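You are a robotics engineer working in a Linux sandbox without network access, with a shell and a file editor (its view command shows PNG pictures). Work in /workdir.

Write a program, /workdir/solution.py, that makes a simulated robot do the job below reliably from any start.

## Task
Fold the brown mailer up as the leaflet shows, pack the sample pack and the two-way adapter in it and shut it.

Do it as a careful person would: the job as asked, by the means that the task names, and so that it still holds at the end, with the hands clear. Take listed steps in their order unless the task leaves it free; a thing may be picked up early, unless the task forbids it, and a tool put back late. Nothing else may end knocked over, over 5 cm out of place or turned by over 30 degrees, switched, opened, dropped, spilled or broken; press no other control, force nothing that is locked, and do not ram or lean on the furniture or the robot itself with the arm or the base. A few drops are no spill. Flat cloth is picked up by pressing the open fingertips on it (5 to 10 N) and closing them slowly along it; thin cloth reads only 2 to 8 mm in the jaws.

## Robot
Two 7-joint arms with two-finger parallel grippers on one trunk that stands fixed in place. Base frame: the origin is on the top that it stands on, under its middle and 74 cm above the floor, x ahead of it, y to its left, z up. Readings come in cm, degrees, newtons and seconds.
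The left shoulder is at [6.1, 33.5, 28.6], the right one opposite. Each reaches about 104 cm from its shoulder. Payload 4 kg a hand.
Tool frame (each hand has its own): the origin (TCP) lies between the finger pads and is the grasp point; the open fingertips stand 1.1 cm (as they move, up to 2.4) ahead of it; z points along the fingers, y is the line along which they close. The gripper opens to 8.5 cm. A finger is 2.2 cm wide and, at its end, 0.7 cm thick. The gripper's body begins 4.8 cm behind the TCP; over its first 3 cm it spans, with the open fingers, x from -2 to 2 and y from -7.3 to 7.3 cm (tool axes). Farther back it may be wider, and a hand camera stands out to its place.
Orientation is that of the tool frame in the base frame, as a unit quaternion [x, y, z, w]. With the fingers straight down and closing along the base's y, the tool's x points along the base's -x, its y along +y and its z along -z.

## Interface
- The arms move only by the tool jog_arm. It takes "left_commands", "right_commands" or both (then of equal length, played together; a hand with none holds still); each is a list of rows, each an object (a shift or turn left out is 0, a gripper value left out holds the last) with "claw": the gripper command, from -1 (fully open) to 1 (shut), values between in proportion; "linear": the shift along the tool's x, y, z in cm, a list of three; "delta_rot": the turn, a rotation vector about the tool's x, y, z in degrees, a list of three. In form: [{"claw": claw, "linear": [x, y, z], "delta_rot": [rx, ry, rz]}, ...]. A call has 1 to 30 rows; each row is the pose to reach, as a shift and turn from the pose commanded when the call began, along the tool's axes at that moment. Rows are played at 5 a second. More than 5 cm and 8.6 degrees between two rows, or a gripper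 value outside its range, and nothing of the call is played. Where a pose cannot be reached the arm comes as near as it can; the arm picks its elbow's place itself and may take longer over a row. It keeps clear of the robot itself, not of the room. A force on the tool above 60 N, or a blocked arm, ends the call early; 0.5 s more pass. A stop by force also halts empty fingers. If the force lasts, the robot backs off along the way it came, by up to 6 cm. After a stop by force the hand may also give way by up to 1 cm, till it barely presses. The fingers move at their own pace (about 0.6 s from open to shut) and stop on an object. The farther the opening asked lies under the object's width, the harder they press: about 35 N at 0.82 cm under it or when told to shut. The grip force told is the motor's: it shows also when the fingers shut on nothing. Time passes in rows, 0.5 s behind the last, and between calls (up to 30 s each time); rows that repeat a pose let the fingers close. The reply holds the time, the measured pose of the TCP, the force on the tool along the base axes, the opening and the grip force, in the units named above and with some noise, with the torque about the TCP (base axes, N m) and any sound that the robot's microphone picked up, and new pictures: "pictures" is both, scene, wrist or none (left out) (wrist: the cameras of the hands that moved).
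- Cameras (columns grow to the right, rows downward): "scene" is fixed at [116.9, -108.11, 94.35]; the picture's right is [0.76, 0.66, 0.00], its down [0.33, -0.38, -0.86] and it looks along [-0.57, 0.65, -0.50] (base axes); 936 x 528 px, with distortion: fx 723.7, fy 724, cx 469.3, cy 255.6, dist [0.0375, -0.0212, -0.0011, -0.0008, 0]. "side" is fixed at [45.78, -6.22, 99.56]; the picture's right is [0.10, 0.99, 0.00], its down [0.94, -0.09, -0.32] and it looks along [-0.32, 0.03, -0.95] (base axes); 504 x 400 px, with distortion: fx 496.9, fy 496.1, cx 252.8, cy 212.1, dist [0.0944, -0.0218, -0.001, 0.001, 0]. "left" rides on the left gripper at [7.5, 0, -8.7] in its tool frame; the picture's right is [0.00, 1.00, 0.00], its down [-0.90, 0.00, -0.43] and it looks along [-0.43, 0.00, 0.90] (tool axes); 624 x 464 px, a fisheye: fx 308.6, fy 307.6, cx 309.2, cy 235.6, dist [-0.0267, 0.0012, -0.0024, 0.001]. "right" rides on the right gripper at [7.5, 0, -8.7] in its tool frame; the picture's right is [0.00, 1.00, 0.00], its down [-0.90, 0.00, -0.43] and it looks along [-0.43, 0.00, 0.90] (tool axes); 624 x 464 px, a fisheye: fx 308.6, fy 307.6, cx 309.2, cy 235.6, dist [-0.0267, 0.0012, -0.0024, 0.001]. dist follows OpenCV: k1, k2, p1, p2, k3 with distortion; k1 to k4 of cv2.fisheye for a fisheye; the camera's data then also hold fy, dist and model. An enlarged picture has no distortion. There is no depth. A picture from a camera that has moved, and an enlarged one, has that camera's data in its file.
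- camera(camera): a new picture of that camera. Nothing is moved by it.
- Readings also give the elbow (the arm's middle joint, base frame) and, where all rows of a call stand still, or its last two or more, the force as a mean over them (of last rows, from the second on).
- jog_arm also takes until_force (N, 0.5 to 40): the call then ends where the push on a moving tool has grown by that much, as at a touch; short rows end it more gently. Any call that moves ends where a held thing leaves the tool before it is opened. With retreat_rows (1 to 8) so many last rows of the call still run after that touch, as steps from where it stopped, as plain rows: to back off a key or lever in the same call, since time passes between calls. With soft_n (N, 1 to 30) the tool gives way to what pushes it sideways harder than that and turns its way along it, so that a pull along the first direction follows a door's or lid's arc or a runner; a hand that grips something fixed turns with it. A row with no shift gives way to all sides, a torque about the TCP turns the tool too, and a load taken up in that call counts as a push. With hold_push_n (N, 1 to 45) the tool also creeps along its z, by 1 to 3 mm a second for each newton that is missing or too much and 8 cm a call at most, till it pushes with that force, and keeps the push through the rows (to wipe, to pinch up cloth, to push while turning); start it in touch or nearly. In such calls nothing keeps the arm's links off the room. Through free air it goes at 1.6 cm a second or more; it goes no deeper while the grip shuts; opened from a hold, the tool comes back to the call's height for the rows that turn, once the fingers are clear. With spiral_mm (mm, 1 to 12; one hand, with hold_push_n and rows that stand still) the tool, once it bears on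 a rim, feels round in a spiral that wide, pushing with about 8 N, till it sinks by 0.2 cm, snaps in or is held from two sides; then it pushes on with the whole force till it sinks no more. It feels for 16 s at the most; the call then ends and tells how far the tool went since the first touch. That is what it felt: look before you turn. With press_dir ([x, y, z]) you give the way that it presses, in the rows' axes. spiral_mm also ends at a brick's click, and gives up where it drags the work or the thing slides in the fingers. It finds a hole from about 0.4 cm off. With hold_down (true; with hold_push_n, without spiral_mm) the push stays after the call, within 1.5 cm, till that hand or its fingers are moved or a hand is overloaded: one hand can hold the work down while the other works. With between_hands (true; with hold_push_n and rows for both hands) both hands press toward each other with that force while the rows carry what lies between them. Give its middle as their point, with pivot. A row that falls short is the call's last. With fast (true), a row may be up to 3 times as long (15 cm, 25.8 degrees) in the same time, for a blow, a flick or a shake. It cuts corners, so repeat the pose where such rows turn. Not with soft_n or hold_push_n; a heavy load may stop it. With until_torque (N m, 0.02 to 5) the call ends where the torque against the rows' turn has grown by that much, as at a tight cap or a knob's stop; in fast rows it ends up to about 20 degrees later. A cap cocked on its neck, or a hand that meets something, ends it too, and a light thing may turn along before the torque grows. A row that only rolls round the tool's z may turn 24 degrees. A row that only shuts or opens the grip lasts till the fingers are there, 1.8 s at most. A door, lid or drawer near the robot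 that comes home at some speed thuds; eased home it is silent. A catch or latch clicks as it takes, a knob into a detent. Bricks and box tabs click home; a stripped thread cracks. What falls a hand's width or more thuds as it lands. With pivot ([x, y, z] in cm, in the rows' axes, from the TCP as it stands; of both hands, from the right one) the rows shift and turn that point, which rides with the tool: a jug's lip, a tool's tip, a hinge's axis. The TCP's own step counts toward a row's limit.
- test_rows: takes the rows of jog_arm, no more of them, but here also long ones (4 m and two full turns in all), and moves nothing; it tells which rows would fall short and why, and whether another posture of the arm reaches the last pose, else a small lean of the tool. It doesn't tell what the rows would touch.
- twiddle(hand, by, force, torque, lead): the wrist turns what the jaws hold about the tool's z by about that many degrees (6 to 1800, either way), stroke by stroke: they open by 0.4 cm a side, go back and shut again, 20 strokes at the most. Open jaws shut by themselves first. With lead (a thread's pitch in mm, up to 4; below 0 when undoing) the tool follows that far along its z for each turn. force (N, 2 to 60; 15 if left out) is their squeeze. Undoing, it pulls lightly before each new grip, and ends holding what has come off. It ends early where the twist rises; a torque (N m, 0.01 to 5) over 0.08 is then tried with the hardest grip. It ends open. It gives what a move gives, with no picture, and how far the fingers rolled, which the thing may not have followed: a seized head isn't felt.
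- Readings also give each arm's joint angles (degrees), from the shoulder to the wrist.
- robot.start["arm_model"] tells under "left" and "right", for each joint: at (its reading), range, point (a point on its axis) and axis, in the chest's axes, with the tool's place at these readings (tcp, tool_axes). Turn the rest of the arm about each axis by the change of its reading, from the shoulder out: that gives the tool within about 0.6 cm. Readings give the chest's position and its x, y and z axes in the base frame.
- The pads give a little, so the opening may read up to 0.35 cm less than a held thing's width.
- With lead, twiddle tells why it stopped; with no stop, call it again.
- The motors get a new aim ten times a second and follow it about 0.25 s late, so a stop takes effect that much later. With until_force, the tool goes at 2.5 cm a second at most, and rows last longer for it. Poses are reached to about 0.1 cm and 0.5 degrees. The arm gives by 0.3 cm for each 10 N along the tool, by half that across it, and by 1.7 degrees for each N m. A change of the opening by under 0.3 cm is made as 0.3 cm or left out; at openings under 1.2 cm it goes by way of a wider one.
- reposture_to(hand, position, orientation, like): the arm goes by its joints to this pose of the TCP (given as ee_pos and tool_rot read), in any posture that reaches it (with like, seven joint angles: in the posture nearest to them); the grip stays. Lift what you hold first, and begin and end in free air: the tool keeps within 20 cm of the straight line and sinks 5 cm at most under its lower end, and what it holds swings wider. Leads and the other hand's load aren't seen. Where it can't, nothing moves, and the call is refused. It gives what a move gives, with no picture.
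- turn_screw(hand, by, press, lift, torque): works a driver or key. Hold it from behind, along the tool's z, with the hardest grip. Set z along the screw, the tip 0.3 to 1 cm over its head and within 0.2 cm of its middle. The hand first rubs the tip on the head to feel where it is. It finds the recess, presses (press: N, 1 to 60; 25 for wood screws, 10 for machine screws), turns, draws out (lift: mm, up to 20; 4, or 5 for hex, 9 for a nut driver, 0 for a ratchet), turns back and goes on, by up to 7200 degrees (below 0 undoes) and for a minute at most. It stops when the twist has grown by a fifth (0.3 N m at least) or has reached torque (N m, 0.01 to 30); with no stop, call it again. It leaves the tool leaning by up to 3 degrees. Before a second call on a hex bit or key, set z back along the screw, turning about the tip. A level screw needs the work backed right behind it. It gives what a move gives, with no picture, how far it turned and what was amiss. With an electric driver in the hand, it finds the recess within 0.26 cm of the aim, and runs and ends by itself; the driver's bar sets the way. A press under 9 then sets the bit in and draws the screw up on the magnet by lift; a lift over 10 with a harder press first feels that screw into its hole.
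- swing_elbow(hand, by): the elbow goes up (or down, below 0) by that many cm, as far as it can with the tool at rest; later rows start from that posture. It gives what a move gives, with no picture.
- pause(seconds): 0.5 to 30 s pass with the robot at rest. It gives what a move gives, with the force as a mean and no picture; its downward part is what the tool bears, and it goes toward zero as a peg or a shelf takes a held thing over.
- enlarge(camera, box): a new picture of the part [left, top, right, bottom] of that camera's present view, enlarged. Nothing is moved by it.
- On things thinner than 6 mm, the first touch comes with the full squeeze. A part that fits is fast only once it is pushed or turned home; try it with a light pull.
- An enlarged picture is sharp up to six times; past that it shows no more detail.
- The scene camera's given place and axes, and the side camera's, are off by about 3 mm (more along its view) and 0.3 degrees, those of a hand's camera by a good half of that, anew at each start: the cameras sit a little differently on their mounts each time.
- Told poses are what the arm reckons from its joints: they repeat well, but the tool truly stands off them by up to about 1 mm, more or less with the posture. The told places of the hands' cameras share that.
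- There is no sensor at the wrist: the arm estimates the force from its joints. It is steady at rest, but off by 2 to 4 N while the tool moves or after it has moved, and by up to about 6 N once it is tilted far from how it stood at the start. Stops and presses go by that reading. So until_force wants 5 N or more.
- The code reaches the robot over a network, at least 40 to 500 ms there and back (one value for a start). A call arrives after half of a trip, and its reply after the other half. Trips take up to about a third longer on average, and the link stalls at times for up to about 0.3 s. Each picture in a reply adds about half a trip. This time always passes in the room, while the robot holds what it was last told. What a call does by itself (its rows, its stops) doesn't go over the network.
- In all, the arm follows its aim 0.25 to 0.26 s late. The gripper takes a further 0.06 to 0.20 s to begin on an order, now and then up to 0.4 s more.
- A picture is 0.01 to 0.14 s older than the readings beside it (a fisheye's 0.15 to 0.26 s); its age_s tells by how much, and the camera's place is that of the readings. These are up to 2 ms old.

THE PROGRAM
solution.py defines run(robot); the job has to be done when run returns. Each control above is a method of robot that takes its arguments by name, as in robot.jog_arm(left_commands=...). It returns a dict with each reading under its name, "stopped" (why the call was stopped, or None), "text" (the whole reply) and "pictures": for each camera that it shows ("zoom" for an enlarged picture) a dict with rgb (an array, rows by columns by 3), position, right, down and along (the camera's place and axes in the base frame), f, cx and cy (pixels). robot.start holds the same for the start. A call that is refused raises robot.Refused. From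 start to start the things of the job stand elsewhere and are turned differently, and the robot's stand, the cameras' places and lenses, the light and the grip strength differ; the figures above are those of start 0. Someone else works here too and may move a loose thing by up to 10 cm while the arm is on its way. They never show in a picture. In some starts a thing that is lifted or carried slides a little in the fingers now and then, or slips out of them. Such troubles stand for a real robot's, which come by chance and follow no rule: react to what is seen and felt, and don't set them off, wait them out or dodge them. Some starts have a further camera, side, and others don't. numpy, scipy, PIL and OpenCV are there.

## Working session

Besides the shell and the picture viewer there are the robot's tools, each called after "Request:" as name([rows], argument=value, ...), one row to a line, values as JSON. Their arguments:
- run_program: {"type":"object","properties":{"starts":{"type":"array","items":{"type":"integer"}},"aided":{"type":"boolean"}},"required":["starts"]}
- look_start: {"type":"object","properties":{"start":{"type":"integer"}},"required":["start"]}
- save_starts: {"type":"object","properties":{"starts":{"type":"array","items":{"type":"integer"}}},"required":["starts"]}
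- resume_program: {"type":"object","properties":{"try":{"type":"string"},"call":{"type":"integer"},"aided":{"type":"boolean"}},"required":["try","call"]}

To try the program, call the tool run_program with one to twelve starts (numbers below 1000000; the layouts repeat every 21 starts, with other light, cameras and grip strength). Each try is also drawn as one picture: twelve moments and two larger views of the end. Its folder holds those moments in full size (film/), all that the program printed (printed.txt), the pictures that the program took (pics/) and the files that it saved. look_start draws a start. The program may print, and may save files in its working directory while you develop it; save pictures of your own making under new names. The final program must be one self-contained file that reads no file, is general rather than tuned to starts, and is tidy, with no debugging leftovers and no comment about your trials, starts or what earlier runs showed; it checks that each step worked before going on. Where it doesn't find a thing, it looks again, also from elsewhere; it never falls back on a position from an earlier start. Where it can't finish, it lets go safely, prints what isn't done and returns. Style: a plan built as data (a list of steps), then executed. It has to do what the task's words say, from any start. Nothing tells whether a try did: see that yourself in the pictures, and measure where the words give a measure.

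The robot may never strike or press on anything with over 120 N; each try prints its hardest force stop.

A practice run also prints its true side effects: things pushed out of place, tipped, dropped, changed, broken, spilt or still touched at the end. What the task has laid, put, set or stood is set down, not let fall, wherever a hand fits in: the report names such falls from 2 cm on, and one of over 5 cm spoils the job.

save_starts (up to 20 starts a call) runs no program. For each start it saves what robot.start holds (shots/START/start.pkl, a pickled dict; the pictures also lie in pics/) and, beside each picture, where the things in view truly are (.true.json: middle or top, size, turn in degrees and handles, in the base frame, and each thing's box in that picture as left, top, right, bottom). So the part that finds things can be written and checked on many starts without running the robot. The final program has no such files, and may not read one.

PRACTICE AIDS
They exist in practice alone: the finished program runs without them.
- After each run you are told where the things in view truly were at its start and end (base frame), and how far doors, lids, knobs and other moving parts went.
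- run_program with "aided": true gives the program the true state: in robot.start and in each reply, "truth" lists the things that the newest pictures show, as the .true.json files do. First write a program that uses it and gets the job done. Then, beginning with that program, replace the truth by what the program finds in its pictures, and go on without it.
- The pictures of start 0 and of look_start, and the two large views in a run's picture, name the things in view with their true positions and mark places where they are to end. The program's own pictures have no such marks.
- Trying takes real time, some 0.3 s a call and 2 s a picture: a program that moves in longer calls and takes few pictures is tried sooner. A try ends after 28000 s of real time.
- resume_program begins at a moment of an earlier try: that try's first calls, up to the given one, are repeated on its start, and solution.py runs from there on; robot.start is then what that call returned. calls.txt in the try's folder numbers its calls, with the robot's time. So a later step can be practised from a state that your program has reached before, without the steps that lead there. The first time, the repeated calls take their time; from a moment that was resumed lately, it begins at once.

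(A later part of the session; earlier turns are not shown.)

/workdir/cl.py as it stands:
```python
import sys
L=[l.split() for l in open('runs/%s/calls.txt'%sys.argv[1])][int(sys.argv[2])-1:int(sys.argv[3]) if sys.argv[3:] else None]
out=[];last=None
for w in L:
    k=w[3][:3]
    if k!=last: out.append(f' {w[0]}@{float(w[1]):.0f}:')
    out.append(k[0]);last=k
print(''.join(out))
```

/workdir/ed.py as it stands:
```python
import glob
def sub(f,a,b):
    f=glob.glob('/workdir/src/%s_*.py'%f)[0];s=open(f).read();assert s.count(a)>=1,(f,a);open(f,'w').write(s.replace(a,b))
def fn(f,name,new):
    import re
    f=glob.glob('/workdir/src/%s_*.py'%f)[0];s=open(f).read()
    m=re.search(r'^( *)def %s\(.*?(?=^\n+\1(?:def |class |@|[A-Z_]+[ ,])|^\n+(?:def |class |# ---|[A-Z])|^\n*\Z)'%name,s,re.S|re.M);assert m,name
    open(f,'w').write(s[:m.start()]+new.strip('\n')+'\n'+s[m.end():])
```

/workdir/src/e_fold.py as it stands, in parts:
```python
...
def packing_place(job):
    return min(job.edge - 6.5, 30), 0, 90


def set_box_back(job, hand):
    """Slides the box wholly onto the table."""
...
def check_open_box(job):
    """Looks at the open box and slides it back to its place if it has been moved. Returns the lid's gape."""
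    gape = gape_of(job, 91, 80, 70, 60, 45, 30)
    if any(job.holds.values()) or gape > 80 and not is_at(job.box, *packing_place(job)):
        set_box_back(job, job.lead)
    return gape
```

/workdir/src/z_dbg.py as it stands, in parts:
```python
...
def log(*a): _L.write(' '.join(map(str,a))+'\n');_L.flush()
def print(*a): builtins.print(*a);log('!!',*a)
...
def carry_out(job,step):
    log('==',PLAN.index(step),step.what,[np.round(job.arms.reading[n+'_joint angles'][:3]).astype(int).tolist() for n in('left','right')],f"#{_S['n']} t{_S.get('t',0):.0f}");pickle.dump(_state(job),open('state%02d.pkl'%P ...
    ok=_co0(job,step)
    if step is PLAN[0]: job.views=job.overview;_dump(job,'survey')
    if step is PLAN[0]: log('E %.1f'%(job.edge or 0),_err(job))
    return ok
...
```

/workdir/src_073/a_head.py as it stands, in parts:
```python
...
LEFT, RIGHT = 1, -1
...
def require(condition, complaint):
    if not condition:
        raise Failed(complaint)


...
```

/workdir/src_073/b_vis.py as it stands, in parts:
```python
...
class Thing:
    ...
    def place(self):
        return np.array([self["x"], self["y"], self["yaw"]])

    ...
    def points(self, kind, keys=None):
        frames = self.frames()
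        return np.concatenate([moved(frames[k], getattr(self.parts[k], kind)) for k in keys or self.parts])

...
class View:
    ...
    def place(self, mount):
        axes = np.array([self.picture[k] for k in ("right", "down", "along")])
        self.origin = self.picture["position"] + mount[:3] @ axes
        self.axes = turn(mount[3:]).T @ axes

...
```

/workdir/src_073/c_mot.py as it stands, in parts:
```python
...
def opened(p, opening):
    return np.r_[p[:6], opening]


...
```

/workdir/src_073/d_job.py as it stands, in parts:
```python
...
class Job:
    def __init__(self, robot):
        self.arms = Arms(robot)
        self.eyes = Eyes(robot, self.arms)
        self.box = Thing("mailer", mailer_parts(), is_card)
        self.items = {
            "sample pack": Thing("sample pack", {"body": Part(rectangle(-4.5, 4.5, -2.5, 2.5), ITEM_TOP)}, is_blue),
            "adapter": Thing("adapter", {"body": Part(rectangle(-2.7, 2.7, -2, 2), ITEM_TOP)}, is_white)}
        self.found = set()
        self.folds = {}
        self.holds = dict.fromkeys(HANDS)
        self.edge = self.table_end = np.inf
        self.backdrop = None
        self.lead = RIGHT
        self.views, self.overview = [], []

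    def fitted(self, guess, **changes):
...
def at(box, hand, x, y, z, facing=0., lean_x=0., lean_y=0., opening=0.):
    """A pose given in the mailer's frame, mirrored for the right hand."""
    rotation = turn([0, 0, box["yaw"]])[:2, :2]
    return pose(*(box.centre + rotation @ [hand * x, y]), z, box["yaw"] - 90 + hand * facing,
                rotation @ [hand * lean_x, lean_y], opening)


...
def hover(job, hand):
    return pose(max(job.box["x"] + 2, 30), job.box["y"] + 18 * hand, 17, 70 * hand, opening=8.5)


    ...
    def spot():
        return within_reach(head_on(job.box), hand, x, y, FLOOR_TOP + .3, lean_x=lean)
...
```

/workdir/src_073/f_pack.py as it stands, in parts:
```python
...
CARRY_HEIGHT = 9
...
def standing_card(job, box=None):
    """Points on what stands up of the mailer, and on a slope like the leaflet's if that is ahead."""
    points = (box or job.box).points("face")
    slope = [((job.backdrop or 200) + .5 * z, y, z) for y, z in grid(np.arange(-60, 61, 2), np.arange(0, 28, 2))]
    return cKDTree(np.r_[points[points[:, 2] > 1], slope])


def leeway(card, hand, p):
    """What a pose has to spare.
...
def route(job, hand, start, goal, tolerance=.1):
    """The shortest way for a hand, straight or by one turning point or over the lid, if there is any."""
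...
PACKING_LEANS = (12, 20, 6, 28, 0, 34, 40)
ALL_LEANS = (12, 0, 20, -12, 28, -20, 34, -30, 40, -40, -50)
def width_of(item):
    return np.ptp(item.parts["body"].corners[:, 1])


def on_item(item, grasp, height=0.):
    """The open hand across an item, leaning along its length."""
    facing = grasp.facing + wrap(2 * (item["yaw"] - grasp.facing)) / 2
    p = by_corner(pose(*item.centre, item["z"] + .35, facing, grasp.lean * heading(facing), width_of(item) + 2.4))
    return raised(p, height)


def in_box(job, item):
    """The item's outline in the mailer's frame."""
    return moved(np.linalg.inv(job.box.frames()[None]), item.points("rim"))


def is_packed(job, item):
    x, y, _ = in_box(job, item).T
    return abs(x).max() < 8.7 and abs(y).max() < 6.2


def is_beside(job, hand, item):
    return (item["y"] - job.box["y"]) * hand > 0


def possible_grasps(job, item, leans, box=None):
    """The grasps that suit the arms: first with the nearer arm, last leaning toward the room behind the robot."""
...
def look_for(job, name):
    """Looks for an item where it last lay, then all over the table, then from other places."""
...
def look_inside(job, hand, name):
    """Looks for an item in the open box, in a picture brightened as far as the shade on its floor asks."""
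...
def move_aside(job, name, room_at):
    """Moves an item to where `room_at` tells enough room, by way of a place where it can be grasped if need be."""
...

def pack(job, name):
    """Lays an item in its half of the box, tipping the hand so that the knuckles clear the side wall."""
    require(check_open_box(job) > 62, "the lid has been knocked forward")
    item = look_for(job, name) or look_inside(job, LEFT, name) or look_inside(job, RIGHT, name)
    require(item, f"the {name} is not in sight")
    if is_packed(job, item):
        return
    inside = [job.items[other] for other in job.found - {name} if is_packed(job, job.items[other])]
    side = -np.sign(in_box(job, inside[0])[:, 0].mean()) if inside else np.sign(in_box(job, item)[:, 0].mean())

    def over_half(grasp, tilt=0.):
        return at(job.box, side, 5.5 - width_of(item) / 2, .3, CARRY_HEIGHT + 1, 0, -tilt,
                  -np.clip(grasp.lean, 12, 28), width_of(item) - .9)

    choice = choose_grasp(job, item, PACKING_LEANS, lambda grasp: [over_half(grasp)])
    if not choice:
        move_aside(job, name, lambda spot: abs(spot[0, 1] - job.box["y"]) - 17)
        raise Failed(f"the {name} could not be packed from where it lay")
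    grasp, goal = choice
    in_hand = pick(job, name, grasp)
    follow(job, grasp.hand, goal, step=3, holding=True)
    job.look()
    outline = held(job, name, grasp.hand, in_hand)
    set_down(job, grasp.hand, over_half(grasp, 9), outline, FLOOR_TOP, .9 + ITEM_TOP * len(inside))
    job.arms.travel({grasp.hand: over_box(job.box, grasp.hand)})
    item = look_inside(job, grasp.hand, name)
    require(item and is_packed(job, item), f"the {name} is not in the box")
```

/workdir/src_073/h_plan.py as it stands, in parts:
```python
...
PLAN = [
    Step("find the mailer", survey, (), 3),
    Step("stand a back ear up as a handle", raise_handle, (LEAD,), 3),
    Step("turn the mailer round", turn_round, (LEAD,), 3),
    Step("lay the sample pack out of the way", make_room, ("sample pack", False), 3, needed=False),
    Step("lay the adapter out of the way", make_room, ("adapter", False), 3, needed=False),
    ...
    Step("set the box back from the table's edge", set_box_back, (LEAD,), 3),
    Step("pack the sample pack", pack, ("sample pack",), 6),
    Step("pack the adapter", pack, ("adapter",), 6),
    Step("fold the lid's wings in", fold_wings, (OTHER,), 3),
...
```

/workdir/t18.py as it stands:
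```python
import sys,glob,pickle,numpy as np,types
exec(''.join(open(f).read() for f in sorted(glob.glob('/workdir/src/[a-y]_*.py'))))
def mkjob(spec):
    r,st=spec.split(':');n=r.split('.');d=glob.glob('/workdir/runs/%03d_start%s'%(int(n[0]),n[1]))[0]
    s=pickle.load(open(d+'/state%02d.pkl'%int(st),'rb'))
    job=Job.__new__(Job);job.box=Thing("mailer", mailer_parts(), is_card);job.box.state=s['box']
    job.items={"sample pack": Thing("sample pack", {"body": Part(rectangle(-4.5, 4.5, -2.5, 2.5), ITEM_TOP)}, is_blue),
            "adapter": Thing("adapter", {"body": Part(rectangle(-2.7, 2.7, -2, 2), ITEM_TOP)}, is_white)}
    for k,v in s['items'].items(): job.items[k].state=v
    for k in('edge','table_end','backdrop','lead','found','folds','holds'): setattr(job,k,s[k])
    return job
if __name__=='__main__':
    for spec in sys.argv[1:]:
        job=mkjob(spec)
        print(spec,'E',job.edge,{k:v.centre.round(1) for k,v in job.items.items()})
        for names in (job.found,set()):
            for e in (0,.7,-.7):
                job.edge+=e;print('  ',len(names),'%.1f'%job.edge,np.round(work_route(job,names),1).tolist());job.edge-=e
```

```bash
cd /workdir; cat > p81.py <<'EOF'
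from ed import *
sub('f','''    points = (box or job.box).points("face")
''','''    points = np.concatenate([(box or job.box).points(kind) for kind in ("face", "rim")])
''')
sub('e','''    return min(job.edge - 6.5, 30), 0, 90
''','''    return min(job.edge - 6.5, 30), job.aside, 90
''')
sub('d','''        self.lead = RIGHT
''','''        self.lead = RIGHT
        self.aside = 0
''')
sub('f','''def pack(job, name):
    """Lays an item in its half of the box, tipping the hand so that the knuckles clear the side wall."""
    require(check_open_box(job) > 62, "the lid has been knocked forward")
    item = look_for(job, name) or look_inside(job, LEFT, name) or look_inside(job, RIGHT, name)
    require(item, f"the {name} is not in sight")
    if is_packed(job, item):
        return
    inside =''','''def draw_box_away(job, item):
    """Slides the box along the table's edge, away from an item close beside it. Returns whether it did."""
    hand = LEFT if is_beside(job, LEFT, item) else RIGHT
    aside = np.clip(item["y"] - 23 * hand, -12, 12)
    if (job.box["y"] - aside) * hand < 3:
        return False
    job.aside = aside
    set_box_back(job, hand)
    return True


def lay_in(job, name):
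    """Lays an item in its half of the box, tipping the hand so that the knuckles clear the side wall."""
    item = job.items[name]
    inside =''')
sub('f','''        move_aside(job, name, lambda spot: abs(spot[0, 1] - job.box["y"]) - 17)
''','''        if not draw_box_away(job, item):
            move_aside(job, name, lambda spot: abs(spot[0, 1] - job.box["y"]) - 17)
''')
sub('f','''    require(item and is_packed(job, item), f"the {name} is not in the box")
''','''    require(item and is_packed(job, item), f"the {name} is not in the box")


def pack(job, name):
    require(check_open_box(job) > 62, "the lid has been knocked forward")
    item = look_for(job, name) or look_inside(job, LEFT, name) or look_inside(job, RIGHT, name)
    require(item, f"the {name} is not in sight")
    if not is_packed(job, item):
        lay_in(job, name)
    job.aside = 0
''')
sub('h','''("sample pack",), 6)''','''("sample pack",), 8)''')
sub('h','''("adapter",), 6)''','''("adapter",), 8)''')
EOF
PYTHONPATH=. python3 p81.py; sed -i "s/for k in('edge','table_end'/job.aside=0\n    for k in('edge','table_end'/" t18.py
cat > t33.py <<'EOF'
import sys,time
spec,name=sys.argv[1:3]
sys.argv=sys.argv[:1]
from t18 import *
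import t18
def plan(job,name,side):
    item=job.items[name];card=t18.standing_card(job)
    gs=t18.possible_grasps(job,item,PACKING_LEANS)
    for g in gs[:4]:
        goal=at(job.box, side, 5.5 - width_of(item) / 2, .3, CARRY_HEIGHT + 1, 0, 0,-np.clip(g.lean, 12, 28), width_of(item) - .9)
        lw=t18.leeway(card,g.hand,goal)
        if lw.min()<=0: continue
        above=on_item(item,g,CARRY_HEIGHT)
        if t18.route(job,g.hand,hover(job,g.hand),above) and t18.route(job,g.hand,opened(above,goal[6]),goal): return True
    return False
job=mkjob(spec);box0=job.box;print(spec,name,box0.place.round(1),job.edge)
for y in (13,15.5,18,21):
    row=[]
    for dx in (-9,-5,0,3):
        s=''
        for yaw in (0,45,90,135):
            job.box=box0;item=job.items[name]=job.items[name].at(box0['x']+dx,y,yaw)
            if cdist(item.points('rim')[:,:2],box0.points('rim')[box0.points('rim')[:,2]<2][:,:2]).min()<.3: s+='x';continue
            if plan(job,name,1): s+='.';continue
            job.box=box0.at(box0['x'],np.clip(y-23,-12,12),90)
            s+='s' if plan(job,name,1) else 'a' if possible_grasps(job,item,ALL_LEANS) else 'N'
        row.append(s)
    print(y,*row,flush=True)
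EOF
nproc; (timeout 550 python3 t33.py 074.3005:21 adapter > o1.txt &  timeout 550 python3 t33.py 074.3005:21 "sample pack" > o2.txt & timeout 550 python3 t33.py 069.2034:20 adapter > o3.txt & timeout 550 python3 t33.py 069.2034:20 "sample pack" > o4.txt; wait); cat o[1-4].txt
```

```text
2
074.3005:21 adapter [29.9 -0.1 89.6] 42.599999999999895
13 ssss ssss sxsx ssss
15.5 ssss sss. s... s...
18 .... s... .... ....
21 .... .... .... ....
074.3005:21 sample pack [29.9 -0.1 89.6] 42.599999999999895
13 ssss sxxx sxxx sxxx
15.5 ssss sss. s... s...
18 .... s... .... ....
21 .... .... .... ....
069.2034:20 adapter [21.4 -0.  89.7] 27.999999999999943
13 ssss sxss sxsx sssx
15.5 ssss ssss s... s...
18 ...s s... .... ....
21 ..aa .... .... ....
069.2034:20 sample pack [21.4 -0.  89.7] 27.999999999999943
13 sssx sxxx sxxx sxxx
15.5 ss.s ssss s... s...
18 ...s s... .... ....
21 ..aa .... .... ....
```

```bash
cd /workdir; cat > x10.py <<'EOF'
def experiment(job,key):
    step=int(key.split(':')[1])
    if step==16:
        job.holds={job.lead:None,-job.lead:'back ear'}
    for s in PLAN[step:]:
        if not carry_out(job,s): log('FAILED',s.what);return
    log('DONE')
EOF
python3 xb.py x10.py 074.3005:21:439:073; python3 cl.py 073_start3001 1 | cut -c1-2500; grep "^==" runs/074_start3001/log.txt | cut -c1-120 | tail -11
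```

```text
resume 073_start3005 call 439 t 482.6
 1@2:s 2@7:jj 4@11:r 5@14:j 6@14:ccc 9@21:j 10@22:cc 12@26:j 13@26:ccc 16@31:j 17@31:ccc 20@41:j 21@41:cccccc 27@46:tt 29@50:j 30@51:cc 32@53:j 33@54:cc 35@57:jjjj 39@64:ccc 42@66:jjjjjjj 49@81:cccccc 55@89:j 56@90:ccc 59@94:jj 61@100:s 62@104:j 63@111:r 64@114:j 65@115:ccccccccc 74@125:j 75@125:ccc 78@129:jj 80@131:ccc 83@135:jjjjjjjj 91@156:p 92@159:jj 94@161:ccc 97@165:jj 99@170:ccc 102@173:jj 104@176:ccc 107@179:jjjjjj 113@192:ccccccccccccccc 128@206:j 129@206:ccc 132@210:jj 134@212:ccc 137@218:jj 139@228:p 140@230:jj 142@233:cccccc 148@240:jjjjjjjjj 157@263:p 158@265:jj 160@269:ccc 163@272:jjj 166@279:ccc 169@283:jj 171@285:ccc 174@290:jj 176@300:p 177@303:jj 179@305:cccccc 185@313:jjjjjjj 192@333:p 193@336:jj 195@339:ccccccccc 204@349:jjjj 208@356:ccccccccc 217@366:jjjj 221@374:ccc 224@377:jj 226@381:ccc 229@386:jjjjjj 235@395:ccc 238@399:jj 240@401:ccc 243@405:j 244@406:ccc 247@409:jj 249@412:cccccccccccccccccc 267@429:jjjjj 272@437:ccc 275@440:jjjjjjjjjjjjjjjjjjjjjjjjjj 301@488:ccccccccc 310@497:jjjjjj 316@508:ccccccccc 325@519:jjjjjjjjjjjjjjjjjjjjjjjjjjjjjjjj 357@579:cccccc 363@584:j 364@585:cccccc 370@592:jjjjjjjjjjjjjjjj 386@618:cccccc 392@623:j 393@623:cccccc 399@630:jjjjjjjjjjjjjjjj 415@657:cccccc 421@662:j 422@663:cccccc 428@670:jjjjjjjjjjjjjjjj 444@696:cccccc 450@701:jjjjj
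== 14 fold the back wall up [[33, 38, -9], [55, 15, 40]] #210 t355
== 15 bring the mailer before the robot [[25, 52, -8], [24, 13, 2]] #248 t411
== 16 roll the first side wall in [[25, 52, -8], [24, 13, 2]] #254 t411
== 17 change hands [[25, 53, -8], [38, 14, 18]] #307 t489
== 18 roll the second side wall in [[42, 15, 16], [30, 37, -2]] #316 t509
== 19 set the box back from the table's edge [[53, 16, 31], [29, 37, -3]] #363 t579
== 20 pack the sample pack [[57, 10, 31], [43, 9, 15]] #375 t597
== 21 pack the adapter [[57, 9, 31], [51, 9, 24]] #409 t645
== 22 fold the lid's wings in [[66, 10, 40], [51, 9, 24]] #443 t694
== 23 crease the tuck flap [[57, 9, 30], [45, 8, 16]] #470 t747
== 24 shut the lid [[44, 38, 15], [43, 20, 5]] #494 t785
```

Request:
resume_program(try="073_start3005", call=439, aided=true)

```text
start 3005: the program ran to its end; ended at 639 s after 129 calls; force stops 0; side effects: none; picture: runs/077_start3005/film.png
truly, at the start (base frame, cm): brown mailer middle [24.1, 10.7, 0.2], turned 93.0 degrees; sample pack middle [25.6, -25.3, 1.0], turned 106.0 degrees; brown mailer inside top [23.7, 10.6, 0.3], turned 93.0 degrees; two-way adapter middle [27.2, 41.7, 1.0], turned 15.0 degrees; brown mailer left front ear middle [33.7, -0.4, 0.2], turned to -0.0 degrees (shut 90.0, open 0.0); brown mailer left outer wall middle [24.9, -1.8, 0.2], turned to -0.0 degrees (shut 90.0, open 0.0); brown mailer front wall middle [33.1, 11.2, 0.2], turned to 0.0 degrees (shut 90.0, open 0.0); brown mailer left wall top middle [25.1, -5.3, 0.2], turned to 0.0 degrees (shut 90.0, open 0.0); brown mailer left inner wall middle [25.3, -8.7, 0.2], turned to 0.0 degrees (shut 90.0, open 0.0); brown mailer left back ear middle [15.9, -1.5, 0.2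], turned to 0.0 degrees (shut 90.0, open 0.0); brown mailer right front ear middle [32.3, 22.8, 0.2], turned to -0.0 degrees (shut 90.0, open 0.0); brown mailer back wall middle [15.1, 10.1, 0.2], turned to -0.0 degrees (shut 90.0, open 0.0); brown mailer right outer wall middle [23.4, 23.1, 0.2], turned to -0.0 degrees (shut 90.0, open 0.0); brown mailer right inner wall middle [22.9, 30.0, 0.2], turned to 0.0 degrees (shut 90.0, open 0.0); brown mailer right wall top middle [23.2, 26.6, 0.2], turned to 0.0 degrees (shut 90.0, open 0.0); brown mailer left lid wing middle [6.8, -0.9, 0.2], turned to 0.0 degrees (shut 90.0, open 0.0)
truly, at the end (base frame, cm): brown mailer middle [28.9, -0.8, 0.2], turned 91.0 degrees; sample pack middle [29.3, -3.7, 1.3], turned -176.0 degrees; brown mailer inside top [28.5, -0.8, 0.3], turned 91.0 degrees; two-way adapter middle [29.8, 2.8, 1.3], turned 0.0 degrees; brown mailer right wall top middle [28.8, 8.3, 6.5], turned to 90.0 degrees (shut 90.0, open 0.0); brown mailer left wall top middle [29.0, -9.8, 6.4], turned to 93.6 degrees (shut 90.0, open 0.0); brown mailer left lid wing middle [28.9, -9.1, 4.1], turned to 87.9 degrees (shut 90.0, open 0.0); brown mailer right lid wing middle [28.6, 7.5, 4.1], turned to 89.0 degrees (shut 90.0, open 0.0); brown mailer right outer wall middle [28.8, 8.6, 3.3], turned to 89.6 degrees (shut 90.0, open 0.0); brown mailer left outer wall middle [29.0, -10.1, 3.3], turned to 89.6 degrees (shut 90.0, open 0.0); brown mailer right inner wall middle [28.8, 7.9, 3.4], turned to 89.3 degrees (shut 90.0, open 0.0); brown mailer left inner wall middle [29.0, -9.5, 3.3], turned to 86.8 degrees (shut 90.0, open 0.0); brown mailer lid middle [28.7, -0.8, 6.4], turned to 90.6 degrees (shut 90.0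, open 0.0); brown mailer tuck flap middle [34.4, -0.7, 3.6], turned to 88.9 degrees (shut 90.0, open 0.0); brown mailer front wall middle [34.8, -0.7, 3.3], turned to 90.0 degrees (shut 90.0, open 0.0); brown mailer back wall middle [23.0, -0.8, 3.3], turned to 89.6 degrees (shut 90.0, open 0.0)
truly, parts that move: brown mailer left front ear turns from 90 (shut) to 0 (open) degrees: -0 at the start, -0 to 89.5 on the way, 89.5 at the end; brown mailer left outer wall turns from 90 (shut) to 0 (open) degrees: -0 at the start, -0 to 90.4 on the way, 89.6 at the end; brown mailer front wall turns from 90 (shut) to 0 (open) degrees: 0 at the start, 0 to 91.3 on the way, 90 at the end; brown mailer left wall top turns from 90 (shut) to 0 (open) degrees: 0 at the start, 0 to 93.6 on the way, 93.6 at the end; brown mailer left inner wall turns from 90 (shut) to 0 (open) degrees: 0 at the start, 0 to 87 on the way, 86.8 at the end; brown mailer left back ear turns from 90 (shut) to 0 (open) degrees: 0 at the start, 0 to 89.5 on the way, 89.5 at the end; brown mailer right front ear turns from 90 (shut) to 0 (open) degrees: -0 at the start, -0 to 89.6 on the way, 89.5 at the end; brown mailer back wall turns from 90 (shut) to 0 (open) degrees: -0 at the start, -0 to 91.2 on the way, 89.6 at the end
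Trouble with 'pack the adapter': stopped in row 4 (left hand): the held thing left the tool; the commanded pose is now the measured one.
```

```bash
cd /workdir; cut -c1-220 runs/077_start3005/log.txt | head -70; cat runs/073_start3005/printed.txt; python3 cl.py 073_start3005 400
```

```text
== 0 experiment 074.3005:21:439:073
== 21 pack the adapter [[9, 10, -24], [42, 8, 14]] #439 t0
L 1 #442 angle<_angle s0.90 err -0.02,-0.02,0.2 feL-4 beL-5 feR-4 beR-4 TR-3 IR+3 TL-4 IL+4
A lid 0.8 true None
I 2 adapter None true ([30.1, 15.4, 1.0], 5.0)
I 3 adapter 29.4,15.5,5 s0.75 true ([30.1, 15.4, 1.0], 5.0)
G adapter (1, 5, 34, [30.0, 3.0, 10.0, 0.0]) 2s
. #448 t489 follow<pick feL=90 beL=90 OL=90 TL=94 IL=86 feR=90 beR=90 OR=90 TR=93 IR=87 b@[29.9,-0.1,0.2] 90/0 s@[30.0,-3.2,1.3] -177/0 t@[30.1,15.4,1.0] 5/0
I 4 adapter 29.1,15.3,5 s0.75 true ([30.1, 15.4, 1.0], 5.0)
. #451 t491 pick<lay_in fw=89 bw=89
I 5 adapter 29.1,15.3,4 s0.67 true ([30.1, 15.4, 1.0], 5.0)
. #454 t494 pick<lay_in TL=92 IL=88 b@[29.9,-0.4,0.2] 90/0 s@[30.0,-3.4,1.3] -177/0
. #455 t495 pick<lay_in t@[30.3,15.4,1.2] 5/0
. #456 t496 pick<lay_in t@[30.2,15.4,3.2] 5/0
. #457 t497 follow<lay_in t@[30.3,15.3,1.0] 3/0 LEFT
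!! Trouble with 'pack the adapter': stopped in row 4 (left hand): the held thing left the tool; the commanded pose is now the measured one.
L 6 #465 angle<_angle s0.92 err -0.09,-0.05,-0.5 feL-4 beL-5 feR-4 beR-4 TR-3 IR+3
A lid 0.4 true 0.2
I 7 adapter 29.7,15.5,2 s0.69 true ([30.3, 15.3, 1.0], 3.0)
G adapter (1, 2, 12, [30.0, 3.0, 10.0, -0.0]) 1s
I 8 adapter 29.4,15.2,2 s0.81 true ([30.3, 15.3, 1.0], 3.0)
I 9 adapter 29.4,15.2,2 s0.75 true ([30.3, 15.3, 1.0], 3.0)
. #477 t515 pick<lay_in b@[29.8,-0.6,0.2] 90/0 s@[30.0,-3.6,1.2] -177/0
. #479 t518 pick<lay_in t@[30.3,15.3,3.2] 2/0
. #480 t520 follow<lay_in t@[30.4,3.1,10.6] 0/0
L 10 #483 lay_in<pack s0.95 err -0.06,0.11,-0.2 feL-4 beL-5 feR-4 beR-4 TR-3 IR+3
. #487 t522 set_down<lay_in t@[30.5,2.9,10.6] -1/9
. #488 t526 set_down<lay_in t@[30.4,2.9,4.3] -1/9
. #489 t528 set_down<lay_in t@[30.4,2.9,1.8] -1/9
. #490 t529 set_down<lay_in t@[30.4,3.0,1.3] -1/0
I 11 adapter 29.5,2.9,-1 s0.58 true ([30.4, 3.0, 1.3], -1.0)
== 22 fold the lid's wings in [[12, 10, -21], [42, 8, 14]] #496 t537
L 12 #499 angle<_angle s0.92 err 0.02,0.04,-0.4 feL-4 beL-5 feR-4 beR-4 TR-3 IR+3
A lid 0.6 true 0.2
. #505 t551 fold_wings lid=-3 WL=97 WR=97 b@[29.5,-0.6,0.2] 90/0 s@[29.7,-3.6,1.3] -177/0 t@[30.2,3.0,1.3] -1/0
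. #506 t553 fold_wings lid=51 b@[29.3,-0.6,0.2] 89/0
. #507 t554 drop_wing<fold_wings WL=89
. #509 t559 drop_wing<fold_wings bw=91
L 13 #513 fold_wings s0.96 err -0.07,-0.09,0.0 feL-4 beL-4 feR-4 beR-4 IR+3 WR-7
. #515 t566 drop_wing<fold_wings WR=90 b@[28.9,-0.8,0.2] 90/0 s@[29.3,-3.8,1.3] -177/0 t@[29.8,2.8,1.3] -1/0
. #516 t568 drop_wing<fold_wings lid=49 WR=88
. #518 t575 fold_wings lid=86
. #519 t577 fold_wings lid=63
L 14 #523 angle<_angle s0.94 err 0.03,-0.03,0.4 feL-4 beL-5 feR-4 beR-4 IR+3
A lid 62.9 true 63.4
== 23 crease the tuck flap [[30, 9, -2], [33, 8, 5]] #523 t580
L 15 #526 hold_box<crease_tuck s0.94 err 0.03,-0.01,0.3 feL-4 beL-4 feR-4 beR-4 IR+3
L 16 #531 hold_box<crease_tuck s0.91 err -0.05,-0.00,0.5 feL-4 beL-4 feR-5 beR-4 IR+3
. #533 t591 crease_tuck lid=85 tk=4
. #534 t593 crease_tuck LF(3,-0,4)w0.0 lid=88 tk=22 TL=90
. #535 t595 crease_tuck LF(6,0,3)w0.0 fw=91 tk=44
. #536 t596 crease_tuck LF(8,0,4)w0.0 tk=54
. #537 t598 crease_tuck lid=73 tk=25
. #538 t602 crease_tuck bw=86 lid=43 tk=101 WL=87
. #540 t609 crease_tuck bw=89 lid=50 tk=57
L 17 #544 angle<_angle s0.93 err -0.07,0.03,-0.3 feL-4 beL-5 feR-4 beR-4 TR-3 IR+3
A lid 49.6 true 50.0
L 18 #547 angle<_angle s0.93 err -0.08,0.05,-0.3 feL-4 beL-5 feR-4 beR-4 TR-3 IR+3
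A tk 59.2 true 57.0
== 24 shut the lid [[29, 39, -15], [34, 20, -5]] #547 t611
L 19 #550 hold_box<shut_lid s0.93 err -0.08,0.03,-0.3 feL-4 beL-5 feR-4 beR-4 TR-3 IR+3
. #551 t616 shut_lid IL=89
. #552 t619 shut_lid lid=57 tk=59
. #553 t621 shut_lid tk=114
. #554 t623 shut_lid lid=70 tk=102
. #557 t629 shut_lid lid=91 tk=89 WL=89
L 20 #564 angle<_angle s0.94 err 0.01,0.07,-0.1 feL-4 beL-5 feR-4 beR-4 TR-4 IR+3
A lid 89.9 true 90.6
L 21 #568 angle<_angle s0.92 err -0.08,-0.03,-0.1 feL-4 beL-4 feR-4 beR-4 TR-4 IR+3
A tk 90.0 true 88.9
Trouble with 'pack the adapter': a finger has landed on the adapter.
Trouble with 'pack the adapter': stopped in row 7 (left hand): the held thing left the tool; the commanded pose is now the measured one.
Trouble with 'pack the adapter': stopped in row 14 (left hand): the held thing left the tool; the commanded pose is now the measured one.
Trouble with 'pack the adapter': a finger has landed on the adapter.
Trouble with 'pack the adapter': a finger has landed on the adapter.
Trouble with 'pack the adapter': a finger has landed on the adapter.
Not done: pack the adapter; fold the lid's wings in; crease the tuck flap; shut the lid.
 400@441:tt 402@444:j 403@445:cc 405@446:j 406@446:cc 408@449:jjjjjjjjj 417@460:cccccc 423@462:tt 425@465:j 426@465:cc 428@467:j 429@467:cc 431@469:jjjjjjjjj 440@483:cccccc 446@485:tt 448@488:j 449@488:cc 451@490:j 452@490:cc 454@493:jjj 457@497:cccccc 463@499:tt 465@503:j 466@503:cc 468@504:j 469@504:cc 471@507:jjj 474@511:cccccc 480@513:tt 482@517:j 483@517:cc 485@518:j 486@518:cc 488@521:jjjjj
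```

```bash
cd /workdir; cat > p82.py <<'EOF'
from ed import *
fn('f','draw_box_away','''
def draw_box_away(job, item):
    """Slides the box along the table's edge if the item lies too close beside it for the hand's knuckles."""
    hand = LEFT if is_beside(job, LEFT, item) else RIGHT
    aside = np.clip(item["y"] - 23 * hand, -12, 12)
    if (job.box["y"] - aside) * hand > 4:
        job.aside = aside
        set_box_back(job, hand)
''')
sub('f','''        if not draw_box_away(job, item):
            move_aside(job, name, lambda spot: abs(spot[0, 1] - job.box["y"]) - 17)
''','''        move_aside(job, name, lambda spot: abs(spot[0, 1] - job.box["y"]) - 17)
''')
sub('f','''        lay_in(job, name)
''','''        draw_box_away(job, item)
        lay_in(job, name)
''')
EOF
PYTHONPATH=. python3 p82.py; python3 xb.py x10.py 074.3005:21:439:073
```

```text
resume 073_start3005 call 439 t 482.6
```

Request:
resume_program(try="073_start3005", call=439, aided=true)

```text
start 3005: the program ran to its end; ended at 650 s after 142 calls; force stops 0; side effects: none; picture: runs/078_start3005/film.png
truly, at the start (base frame, cm): brown mailer middle [24.1, 10.7, 0.2], turned 93.0 degrees; sample pack middle [25.6, -25.3, 1.0], turned 106.0 degrees; brown mailer inside top [23.7, 10.6, 0.3], turned 93.0 degrees; two-way adapter middle [27.2, 41.7, 1.0], turned 15.0 degrees; brown mailer left front ear middle [33.7, -0.4, 0.2], turned to -0.0 degrees (shut 90.0, open 0.0); brown mailer left outer wall middle [24.9, -1.8, 0.2], turned to -0.0 degrees (shut 90.0, open 0.0); brown mailer front wall middle [33.1, 11.2, 0.2], turned to 0.0 degrees (shut 90.0, open 0.0); brown mailer left wall top middle [25.1, -5.3, 0.2], turned to 0.0 degrees (shut 90.0, open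 0.0); brown mailer left inner wall middle [25.3, -8.7, 0.2], turned to 0.0 degrees (shut 90.0, open 0.0); brown mailer left back ear middle [15.9, -1.5, 0.2], turned to 0.0 degrees (shut 90.0, open 0.0); brown mailer right front ear middle [32.3, 22.8, 0.2], turned to -0.0 degrees (shut 90.0, open 0.0); brown mailer back wall middle [15.1, 10.1, 0.2], turned to -0.0 degrees (shut 90.0, open 0.0); brown mailer right outer wall middle [23.4, 23.1, 0.2], turned to -0.0 degrees (shut 90.0, open 0.0); brown mailer right inner wall middle [22.9, 30.0, 0.2], turned to 0.0 degrees (shut 90.0, open 0.0); brown mailer right wall top middle [23.2, 26.6, 0.2], turned to 0.0 degrees (shut 90.0, open 0.0); brown mailer left lid wing middle [6.8, -0.9, 0.2], turned to 0.0 degrees (shut 90.0, open 0.0)
truly, at the end (base frame, cm): brown mailer middle [29.2, -0.2, 0.2], turned 91.0 degrees; sample pack middle [29.7, -3.3, 1.3], turned -176.0 degrees; brown mailer inside top [28.8, -0.2, 0.3], turned 91.0 degrees; two-way adapter middle [30.4, -3.4, 3.2], turned 2.0 degrees; brown mailer left wall top middle [29.3, -9.2, 6.4], turned to 92.5 degrees (shut 90.0, open 0.0); brown mailer right wall top middle [29.0, 8.8, 6.4], turned to 92.2 degrees (shut 90.0, open 0.0); brown mailer left lid wing middle [29.1, -8.5, 4.1], turned to 87.9 degrees (shut 90.0, open 0.0); brown mailer right lid wing middle [28.9, 8.0, 4.1], turned to 89.0 degrees (shut 90.0, open 0.0); brown mailer left outer wall middle [29.3, -9.5, 3.3], turned to 89.6 degrees (shut 90.0, open 0.0); brown mailer right outer wall middle [29.0, 9.2, 3.3], turned to 89.6 degrees (shut 90.0, open 0.0); brown mailer left inner wall middle [29.3, -8.9, 3.3], turned to 87.9 degrees (shut 90.0, open 0.0); brown mailer right inner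 wall middle [29.0, 8.4, 3.3], turned to 87.1 degrees (shut 90.0, open 0.0); brown mailer lid middle [28.9, -0.2, 6.4], turned to 90.7 degrees (shut 90.0, open 0.0); brown mailer tuck flap middle [34.7, -0.1, 3.6], turned to 88.8 degrees (shut 90.0, open 0.0); brown mailer front wall middle [35.1, -0.1, 3.3], turned to 90.0 degrees (shut 90.0, open 0.0); brown mailer back wall middle [23.2, -0.3, 3.3], turned to 89.5 degrees (shut 90.0, open 0.0)
truly, parts that move: brown mailer left front ear turns from 90 (shut) to 0 (open) degrees: -0 at the start, -0 to 89.5 on the way, 89.5 at the end; brown mailer left outer wall turns from 90 (shut) to 0 (open) degrees: -0 at the start, -0 to 90.4 on the way, 89.6 at the end; brown mailer front wall turns from 90 (shut) to 0 (open) degrees: 0 at the start, 0 to 91.3 on the way, 90 at the end; brown mailer left wall top turns from 90 (shut) to 0 (open) degrees: 0 at the start, 0 to 92.7 on the way, 92.5 at the end; brown mailer left inner wall turns from 90 (shut) to 0 (open) degrees: 0 at the start, 0 to 88.1 on the way, 87.9 at the end; brown mailer left back ear turns from 90 (shut) to 0 (open) degrees: 0 at the start, 0 to 89.5 on the way, 89.5 at the end; brown mailer right front ear turns from 90 (shut) to 0 (open) degrees: -0 at the start, -0 to 89.5 on the way, 89.5 at the end; brown mailer back wall turns from 90 (shut) to 0 (open) degrees: -0 at the start, -0 to 91.2 on the way, 89.5 at the end
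```

```bash
cd /workdir; cut -c1-200 runs/078_start3005/log.txt | head -42; cat > p83.py <<'EOF'
from ed import *
sub('d','''        self.aside = 0
''','''        self.aside = 0
        self.halves_taken = []
''')
sub('f','''    inside = [job.items[other] for other in job.found - {name} if is_packed(job, job.items[other])]
    side = -np.sign(in_box(job, inside[0])[:, 0].mean()) if inside else np.sign(in_box(job, item)[:, 0].mean())
''','''    side = -job.halves_taken[0] if job.halves_taken else half_of(job, item)
''')
sub('f','''ITEM_TOP * len(inside))''','''ITEM_TOP * len(job.halves_taken))''')
sub('f','''def is_beside(''','''def half_of(job, item):
    return LEFT if in_box(job, item)[:, 0].mean() > 0 else RIGHT


def is_beside(''')
sub('f','''        lay_in(job, name)
    job.aside = 0
''','''        lay_in(job, name)
    job.halves_taken.append(half_of(job, job.items[name]))
    job.aside = 0
''')
EOF
PYTHONPATH=. python3 p83.py; tail -52 src/f_pack.py
```

```text
== 0 experiment 074.3005:21:439:073
== 21 pack the adapter [[9, 10, -24], [42, 8, 14]] #439 t0
L 1 #442 angle<_angle s0.90 err -0.02,-0.02,0.2 feL-4 beL-5 feR-4 beR-4 TR-3 IR+3 TL-4 IL+4
A lid 0.8 true None
I 2 adapter None true ([30.1, 15.4, 1.0], 5.0)
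I 3 adapter 29.4,15.5,5 s0.75 true ([30.1, 15.4, 1.0], 5.0)
L 4 #448 take_wall<set_box_back s0.93 err -0.03,-0.03,0.1 feL-4 beL-5 feR-4 beR-4 TR-3 IR+3 TL-4 IL+4
. #449 t489 pinch_wall<take_wall fw=89 bw=89 feL=90 beL=90 OL=90 TL=94 IL=86 feR=90 beR=90 OR=90 TR=93 IR=87 b@[29.9,-0.1,0.2] 90/0 s@[30.0,-3.2,1.3] -177/0 t@[30.1,15.4,1.0] 5/0
L 5 #455 set_box_back<draw_box_away s0.89 err -0.11,0.04,0.6 feL-3 beL-5 feR-4 beR-4 TR-3 IR+3 TL-4 IL+4
. #457 t497 slide_held<set_box_back b@[30.1,-7.5,0.4] 90/0 s@[30.2,-10.5,1.5] -177/0
. #458 t498 let_go<set_box_back b@[30.2,-7.5,0.2] 90/0 s@[30.3,-10.6,1.3] -177/0
L 6 #463 set_box_back<draw_box_away s0.94 err 0.02,0.00,-0.2 feL-4 beL-6 feR-4 beR-4 TR-3 IR+3 TL-3 IL+3
G adapter (1, 5, 12, [30.0, -11.0, 10.0, -0.0]) 1s
I 7 adapter 29.2,15.3,5 s0.86 true ([30.1, 15.4, 1.0], 5.0)
I 8 adapter 29.1,15.2,5 s0.66 true ([30.1, 15.4, 1.0], 5.0)
. #474 t513 pick<lay_in t@[30.1,15.4,3.3] 5/0
. #475 t517 follow<lay_in t@[30.8,-11.0,10.6] 0/0
L 9 #478 lay_in<pack s0.94 err -0.12,0.02,0.1 feL-4 beL-5 feR-4 beR-4 TR-3 IR+3 TL-3 IL+3
. #482 t519 set_down<lay_in t@[30.9,-10.8,10.6] 1/9
. #483 t522 set_down<lay_in t@[30.9,-10.8,4.3] 1/9
* #484 t524 set_down<lay_in t@[30.9,-10.8,3.4] 1/7 stopped in row 6 (left hand): the force on the tool changed by as much as was asked; the commanded pose now lies on the row's line, as far along as t
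. #485 t525 set_down<lay_in t@[30.9,-10.8,3.1] 1/0
I 10 adapter 28.8,-11.2,-2 s0.69 true ([30.9, -10.8, 3.2], 1.0)
== 22 fold the lid's wings in [[28, 15, -15], [33, 5, 19]] #491 t533
L 11 #494 angle<_angle s0.94 err 0.00,-0.02,-0.1 feL-4 beL-5 feR-4 beR-4 TR-3 IR+3 TL-3 IL+3
A lid -0.3 true 0.1
L 12 #497 take_wall<set_box_back s0.93 err 0.02,-0.00,-0.1 feL-4 beL-5 feR-4 beR-4 TR-3 IR+3 TL-3 IL+3
. #501 t542 rise<set_box_back b@[30.2,-7.6,0.4] 90/1 s@[30.3,-10.6,1.5] -177/1 t@[30.9,-10.8,3.4] 1/1
L 13 #504 set_box_back<check_open_box s0.95 err -0.03,0.01,-0.3 feL-4 beL-5 feR-3 beR-4 TR-3 TL-3 IL+3
. #506 t546 slide_held<set_box_back b@[30.1,0.0,0.4] 90/1 s@[30.2,-3.0,1.5] -177/1 t@[30.8,-3.2,3.4] 1/1
. #507 t548 let_go<set_box_back b@[30.0,0.0,0.2] 90/0 s@[30.2,-3.1,1.3] -177/0 t@[30.7,-3.3,3.2] 1/0
L 14 #512 set_box_back<check_open_box s0.90 err 0.04,-0.05,0.0 feL-4 beL-5 feR-4 beR-4 TL-3 IL+3
. #518 t564 fold_wings lid=-3 WL=97 WR=97 b@[29.8,-0.1,0.2] 90/0 s@[29.9,-3.1,1.3] -177/0 t@[30.5,-3.3,3.2] 1/0
. #519 t567 fold_wings lid=50 b@[29.6,0.0,0.2] 90/0 s@[30.1,-3.1,1.3] -177/0 t@[30.8,-3.3,3.2] 1/0
. #520 t568 drop_wing<fold_wings WL=89
. #522 t572 drop_wing<fold_wings bw=91
L 15 #526 fold_wings s0.97 err -0.16,-0.05,0.7 feL-4 beL-4 feR-4 beR-4 IL+3 WR-6
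. #528 t580 drop_wing<fold_wings WR=90 b@[29.1,-0.2,0.2] 90/0 s@[29.7,-3.3,1.3] -177/0 t@[30.4,-3.5,3.2] 1/0
. #529 t582 drop_wing<fold_wings WR=88
. #531 t588 fold_wings lid=88
. #532 t590 fold_wings lid=64
L 16 #536 angle<_angle s0.92 err 0.00,0.07,0.4 feL-4 beL-4 feR-4 beR-4 IL+3
        item = look_for(job, name)
        return item and (at_work_place and not is_handy(job, item)
                         or room_for_work(job, item.points("rim"), places(job.found)) < .8)

    if is_amiss():
        way = places(job.found - {name})
        move_aside(job, name, lambda spot: room_for_work(job, spot, way))
        require(not is_amiss(), f"the {name} is still in the way")


def draw_box_away(job, item):
    """Slides the box along the table's edge if the item lies too close beside it for the hand's knuckles."""
    hand = LEFT if is_beside(job, LEFT, item) else RIGHT
    aside = np.clip(item["y"] - 23 * hand, -12, 12)
    if (job.box["y"] - aside) * hand > 4:
        job.aside = aside
        set_box_back(job, hand)


def lay_in(job, name):
    """Lays an item in its half of the box, tipping the hand so that the knuckles clear the side wall."""
    item = job.items[name]
    side = -job.halves_taken[0] if job.halves_taken else half_of(job, item)

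    def over_half(grasp, tilt=0.):
        return at(job.box, side, 5.5 - width_of(item) / 2, .3, CARRY_HEIGHT + 1, 0, -tilt,
                  -np.clip(grasp.lean, 12, 28), width_of(item) - .9)

    choice = choose_grasp(job, item, PACKING_LEANS, lambda grasp: [over_half(grasp)])
    if not choice:
        move_aside(job, name, lambda spot: abs(spot[0, 1] - job.box["y"]) - 17)
        raise Failed(f"the {name} could not be packed from where it lay")
    grasp, goal = choice
    in_hand = pick(job, name, grasp)
    follow(job, grasp.hand, goal, step=3, holding=True)
    job.look()
    outline = held(job, name, grasp.hand, in_hand)
    set_down(job, grasp.hand, over_half(grasp, 9), outline, FLOOR_TOP, .9 + ITEM_TOP * len(job.halves_taken))
    job.arms.travel({grasp.hand: over_box(job.box, grasp.hand)})
    item = look_inside(job, grasp.hand, name)
    require(item and is_packed(job, item), f"the {name} is not in the box")


def pack(job, name):
    require(check_open_box(job) > 62, "the lid has been knocked forward")
    item = look_for(job, name) or look_inside(job, LEFT, name) or look_inside(job, RIGHT, name)
    require(item, f"the {name} is not in sight")
    if not is_packed(job, item):
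        draw_box_away(job, item)
        lay_in(job, name)
    job.halves_taken.append(half_of(job, job.items[name]))
    job.aside = 0
```

```bash
cd /workdir; cat runs/073_start3009/printed.txt | head -3; python3 cl.py 073_start3009 230 | cut -c1-900; grep "^==" runs/074_start3009/log.txt | cut -c1-120 | sed -n 16,20p; cat > x10.py <<'EOF'
def experiment(job,key):
    step=int(key.split(':')[1])
    if step in(16,18):
        h=job.lead if step==16 else -job.lead
        job.folds.update({('outer',h):90,('ridge',h):90,('inner',h):90})
    if step==21: job.halves_taken=[half_of(job,job.items['sample pack'])]
    for s in PLAN[step:]:
        if not carry_out(job,s): log('FAILED',s.what);return
    log('DONE')
EOF
python3 xb.py x10.py 074.3001:18:363:073
```

```text
Trouble with 'roll the first side wall in': the tabs are not in their slots.
Trouble with 'roll the first side wall in': the tabs are not in their slots.
Trouble with 'roll the first side wall in': the tabs are not in their slots.
 230@353:j 231@354:ccc 234@357:jj 236@358:ccc 239@362:j 240@362:ccc 243@365:jj 245@368:cccccc 251@374:jjjj 255@381:ccc 258@384:jjj 261@389:cccccccccccc 273@400:jjjjj 278@407:ccc 281@410:jjjjjjjjjjjjjjjjjjjjjjjjjj 307@454:cccccc 313@458:j 314@459:ccccccccc 323@466:jjjjjjjjjjjjjjjj 339@491:cccccc 345@495:j 346@495:ccccccccc 355@502:jjjjjjjjjjjjjjjj 371@527:cccccc 377@531:j 378@531:ccccccccc 387@538:jjjjjjjjjjjjjjjj 403@563:cccccc 409@567:jjjjj
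== 15 bring the mailer before the robot [[11, 54, -30], [40, 13, 3]] #245 t368
== 16 roll the first side wall in [[12, 53, -30], [32, 10, 4]] #261 t389
== 17 change hands [[12, 53, -29], [36, 10, 7]] #314 t457
== 18 roll the second side wall in [[20, 10, -10], [30, 35, -10]] #323 t476
== 19 set the box back from the table's edge [[32, 9, 3], [30, 35, -10]] #367 t538
resume 073_start3001 call 363 t 584.4
```

Request:
resume_program(try="073_start3001", call=363, aided=true)

```text
start 3001: the program ran to its end; ended at 890 s after 192 calls; force stops 0; side effects: none; picture: runs/079_start3001/film.png
truly, at the start (base frame, cm): brown mailer middle [21.0, 13.6, 0.2], turned 124.0 degrees; sample pack middle [21.2, -22.7, 1.0], turned -155.0 degrees; brown mailer inside top [20.7, 13.3, 0.3], turned 124.0 degrees; two-way adapter middle [31.3, 32.3, 1.0], turned 101.0 degrees; brown mailer left front ear middle [34.9, 8.9, 0.2], turned to -0.0 degrees (shut 90.0, open 0.0); brown mailer left inner wall middle [31.8, -2.6, 0.2], turned to 0.0 degrees (shut 90.0, open 0.0); brown mailer left wall top middle [29.9, 0.3, 0.2], turned to 0.0 degrees (shut 90.0, open 0.0); brown mailer left outer wall middle [28.0, 3.2, 0.2], turned to -0.0 degrees (shut 90.0, open 0.0); brown mailer left back ear middle [20.1, -1.0, 0.2], turned to 0.0 degrees (shut 90.0, open 0.0); brown mailer front wall middle [28.5, 18.6, 0.2], turned to 0.0 degrees (shut 90.0, open 0.0); brown mailer back wall middle [13.5, 8.5, 0.2], turned to -0.0 degrees (shut 90.0, open 0.0); brown mailer right front ear middle [22.0, 28.2, 0.2], turned to -0.0 degrees (shut 90.0, open 0.0); brown mailer left lid wing middle [11.9, -5.2, 0.2], turned to 0.0 degrees (shut 90.0, open 0.0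); brown mailer lid middle [6.1, 3.6, 0.2], turned to -0.0 degrees (shut 90.0, open 0.0); brown mailer right outer wall middle [14.1, 24.0, 0.2], turned to -0.0 degrees (shut 90.0, open 0.0)
truly, at the end (base frame, cm): brown mailer middle [29.4, 0.1, 0.2], turned 89.0 degrees; sample pack middle [29.6, -3.0, 1.3], turned -179.0 degrees; two-way adapter middle [29.0, 3.6, 1.3], turned 178.0 degrees; brown mailer right wall top middle [29.6, 9.1, 6.4], turned to 93.7 degrees (shut 90.0, open 0.0); brown mailer left wall top middle [29.3, -8.9, 6.4], turned to 93.8 degrees (shut 90.0, open 0.0); brown mailer right front ear middle [32.9, 9.0, 3.2], turned to 89.5 degrees (shut 90.0, open 0.0); brown mailer left front ear middle [32.6, -9.0, 3.2], turned to 89.5 degrees (shut 90.0, open 0.0); brown mailer right lid wing middle [29.4, 8.3, 4.0], turned to 89.0 degrees (shut 90.0, open 0.0); brown mailer left lid wing middle [29.1, -8.2, 4.0], turned to 87.9 degrees (shut 90.0, open 0.0); brown mailer right outer wall middle [29.6, 9.4, 3.3], turned to 89.6 degrees (shut 90.0, open 0.0); brown mailer left outer wall middle [29.3, -9.3, 3.3], turned to 89.6 degrees (shut 90.0, open 0.0); brown mailer right inner wall middle [29.6, 8.7, 3.3], turned to 85.7 degrees (shut 90.0, open 0.0); brown mailer left inner wall middle [29.3, -8.6, 3.3], turned to 86.6 degrees (shut 90.0, open 0.0); brown mailer right back ear middle [26.3, 9.2, 3.2], turned to 89.5 degrees (shut 90.0, open 0.0); brown mailer left back ear middle [26.0, -8.9, 3.2], turned to 89.5 degrees (shut 90.0, open 0.0); brown mailer lid middle [29.2, 0.1, 6.4], turned to 91.5 degrees (shut 90.0, open 0.0)
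truly, parts that move: brown mailer left front ear turns from 90 (shut) to 0 (open) degrees: -0 at the start, -37 to 148 on the way, 89.5 at the end; brown mailer left inner wall turns from 90 (shut) to 0 (open) degrees: 0 at the start, 0 to 113.5 on the way, 86.6 at the end; brown mailer left wall top turns from 90 (shut) to 0 (open) degrees: 0 at the start, 0 to 98.9 on the way, 93.8 at the end; brown mailer left outer wall turns from 90 (shut) to 0 (open) degrees: -0 at the start, -0 to 90.5 on the way, 89.6 at the end; brown mailer left back ear turns from 90 (shut) to 0 (open) degrees: 0 at the start, 0 to 148.3 on the way, 89.5 at the end; brown mailer front wall turns from 90 (shut) to 0 (open) degrees: 0 at the start, 0 to 149.2 on the way, 90 at the end; brown mailer back wall turns from 90 (shut) to 0 (open) degrees: -0 at the start, -0 to 91.3 on the way, 89.4 at the end; brown mailer right front ear turns from 90 (shut) to 0 (open) degrees: -0 at the start, -37 to 152.1 on the way, 89.5 at the end
```

```bash
cd /workdir; grep -n "^P \|^!!\|DONE\|click\|^A t" runs/079_start3001/log.txt | cut -c1-220; sed -n 2,16p runs/079_start3001/log.txt | cut -c1-220
```

```text
16:P press from 7.23 to 6.07 [-4. -3. 27.] clicks 0 lean [12.  0.]
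84:A tk 63.0 true 62.7
94:A tk 90.0 true 88.0
95:DONE
== 18 roll the second side wall in [[54, 16, 33], [26, 38, -8]] #363 t0
L 1 #369 side_state<roll_side s0.67 err -0.11,-0.08,0.2 feR-4 beR-3 TR-4 IR+4 OL-30 TL-49
. #370 t594 gather_side<roll_side fw=89 bw=89 feL=90 beL=90 OL=90 TL=94 IL=85 feR=90 beR=90 OR=90 TR=94 IR=86 b@[35.4,-1.4,0.2] 90/0 s@[26.8,-36.0,1.0] -180/0 t@[31.3,32.3,1.0] 101/0
. #376 t605 squeeze_side<roll_side b@[35.3,-1.6,0.2] 90/0
. #377 t606 squeeze_side<roll_side IL=87
. #379 t609 squeeze_side<roll_side LF(2,-5,0)w1.0 TL=92
. #381 t612 seat_tabs<roll_side LF(-2,1,22)w1.0 
. #382 t613 seat_tabs<roll_side LF(-4,2,31)w1.0 
. #383 t614 seat_tabs<roll_side LF(-4,2,35)w1.0 
. #384 t616 seat_tabs<roll_side LF(-4,3,42)w1.0 
. #385 t617 seat_tabs<roll_side LF(-6,3,49)w1.0 TL=94
. #386 t619 seat_tabs<roll_side LF(3,-2,6)w1.0 
. #388 t623 seat_tabs<roll_side b@[35.3,-1.4,0.2] 90/0
. #391 t628 press<_press IL=85
P press from 7.23 to 6.07 [-4. -3. 27.] clicks 0 lean [12.  0.]
```

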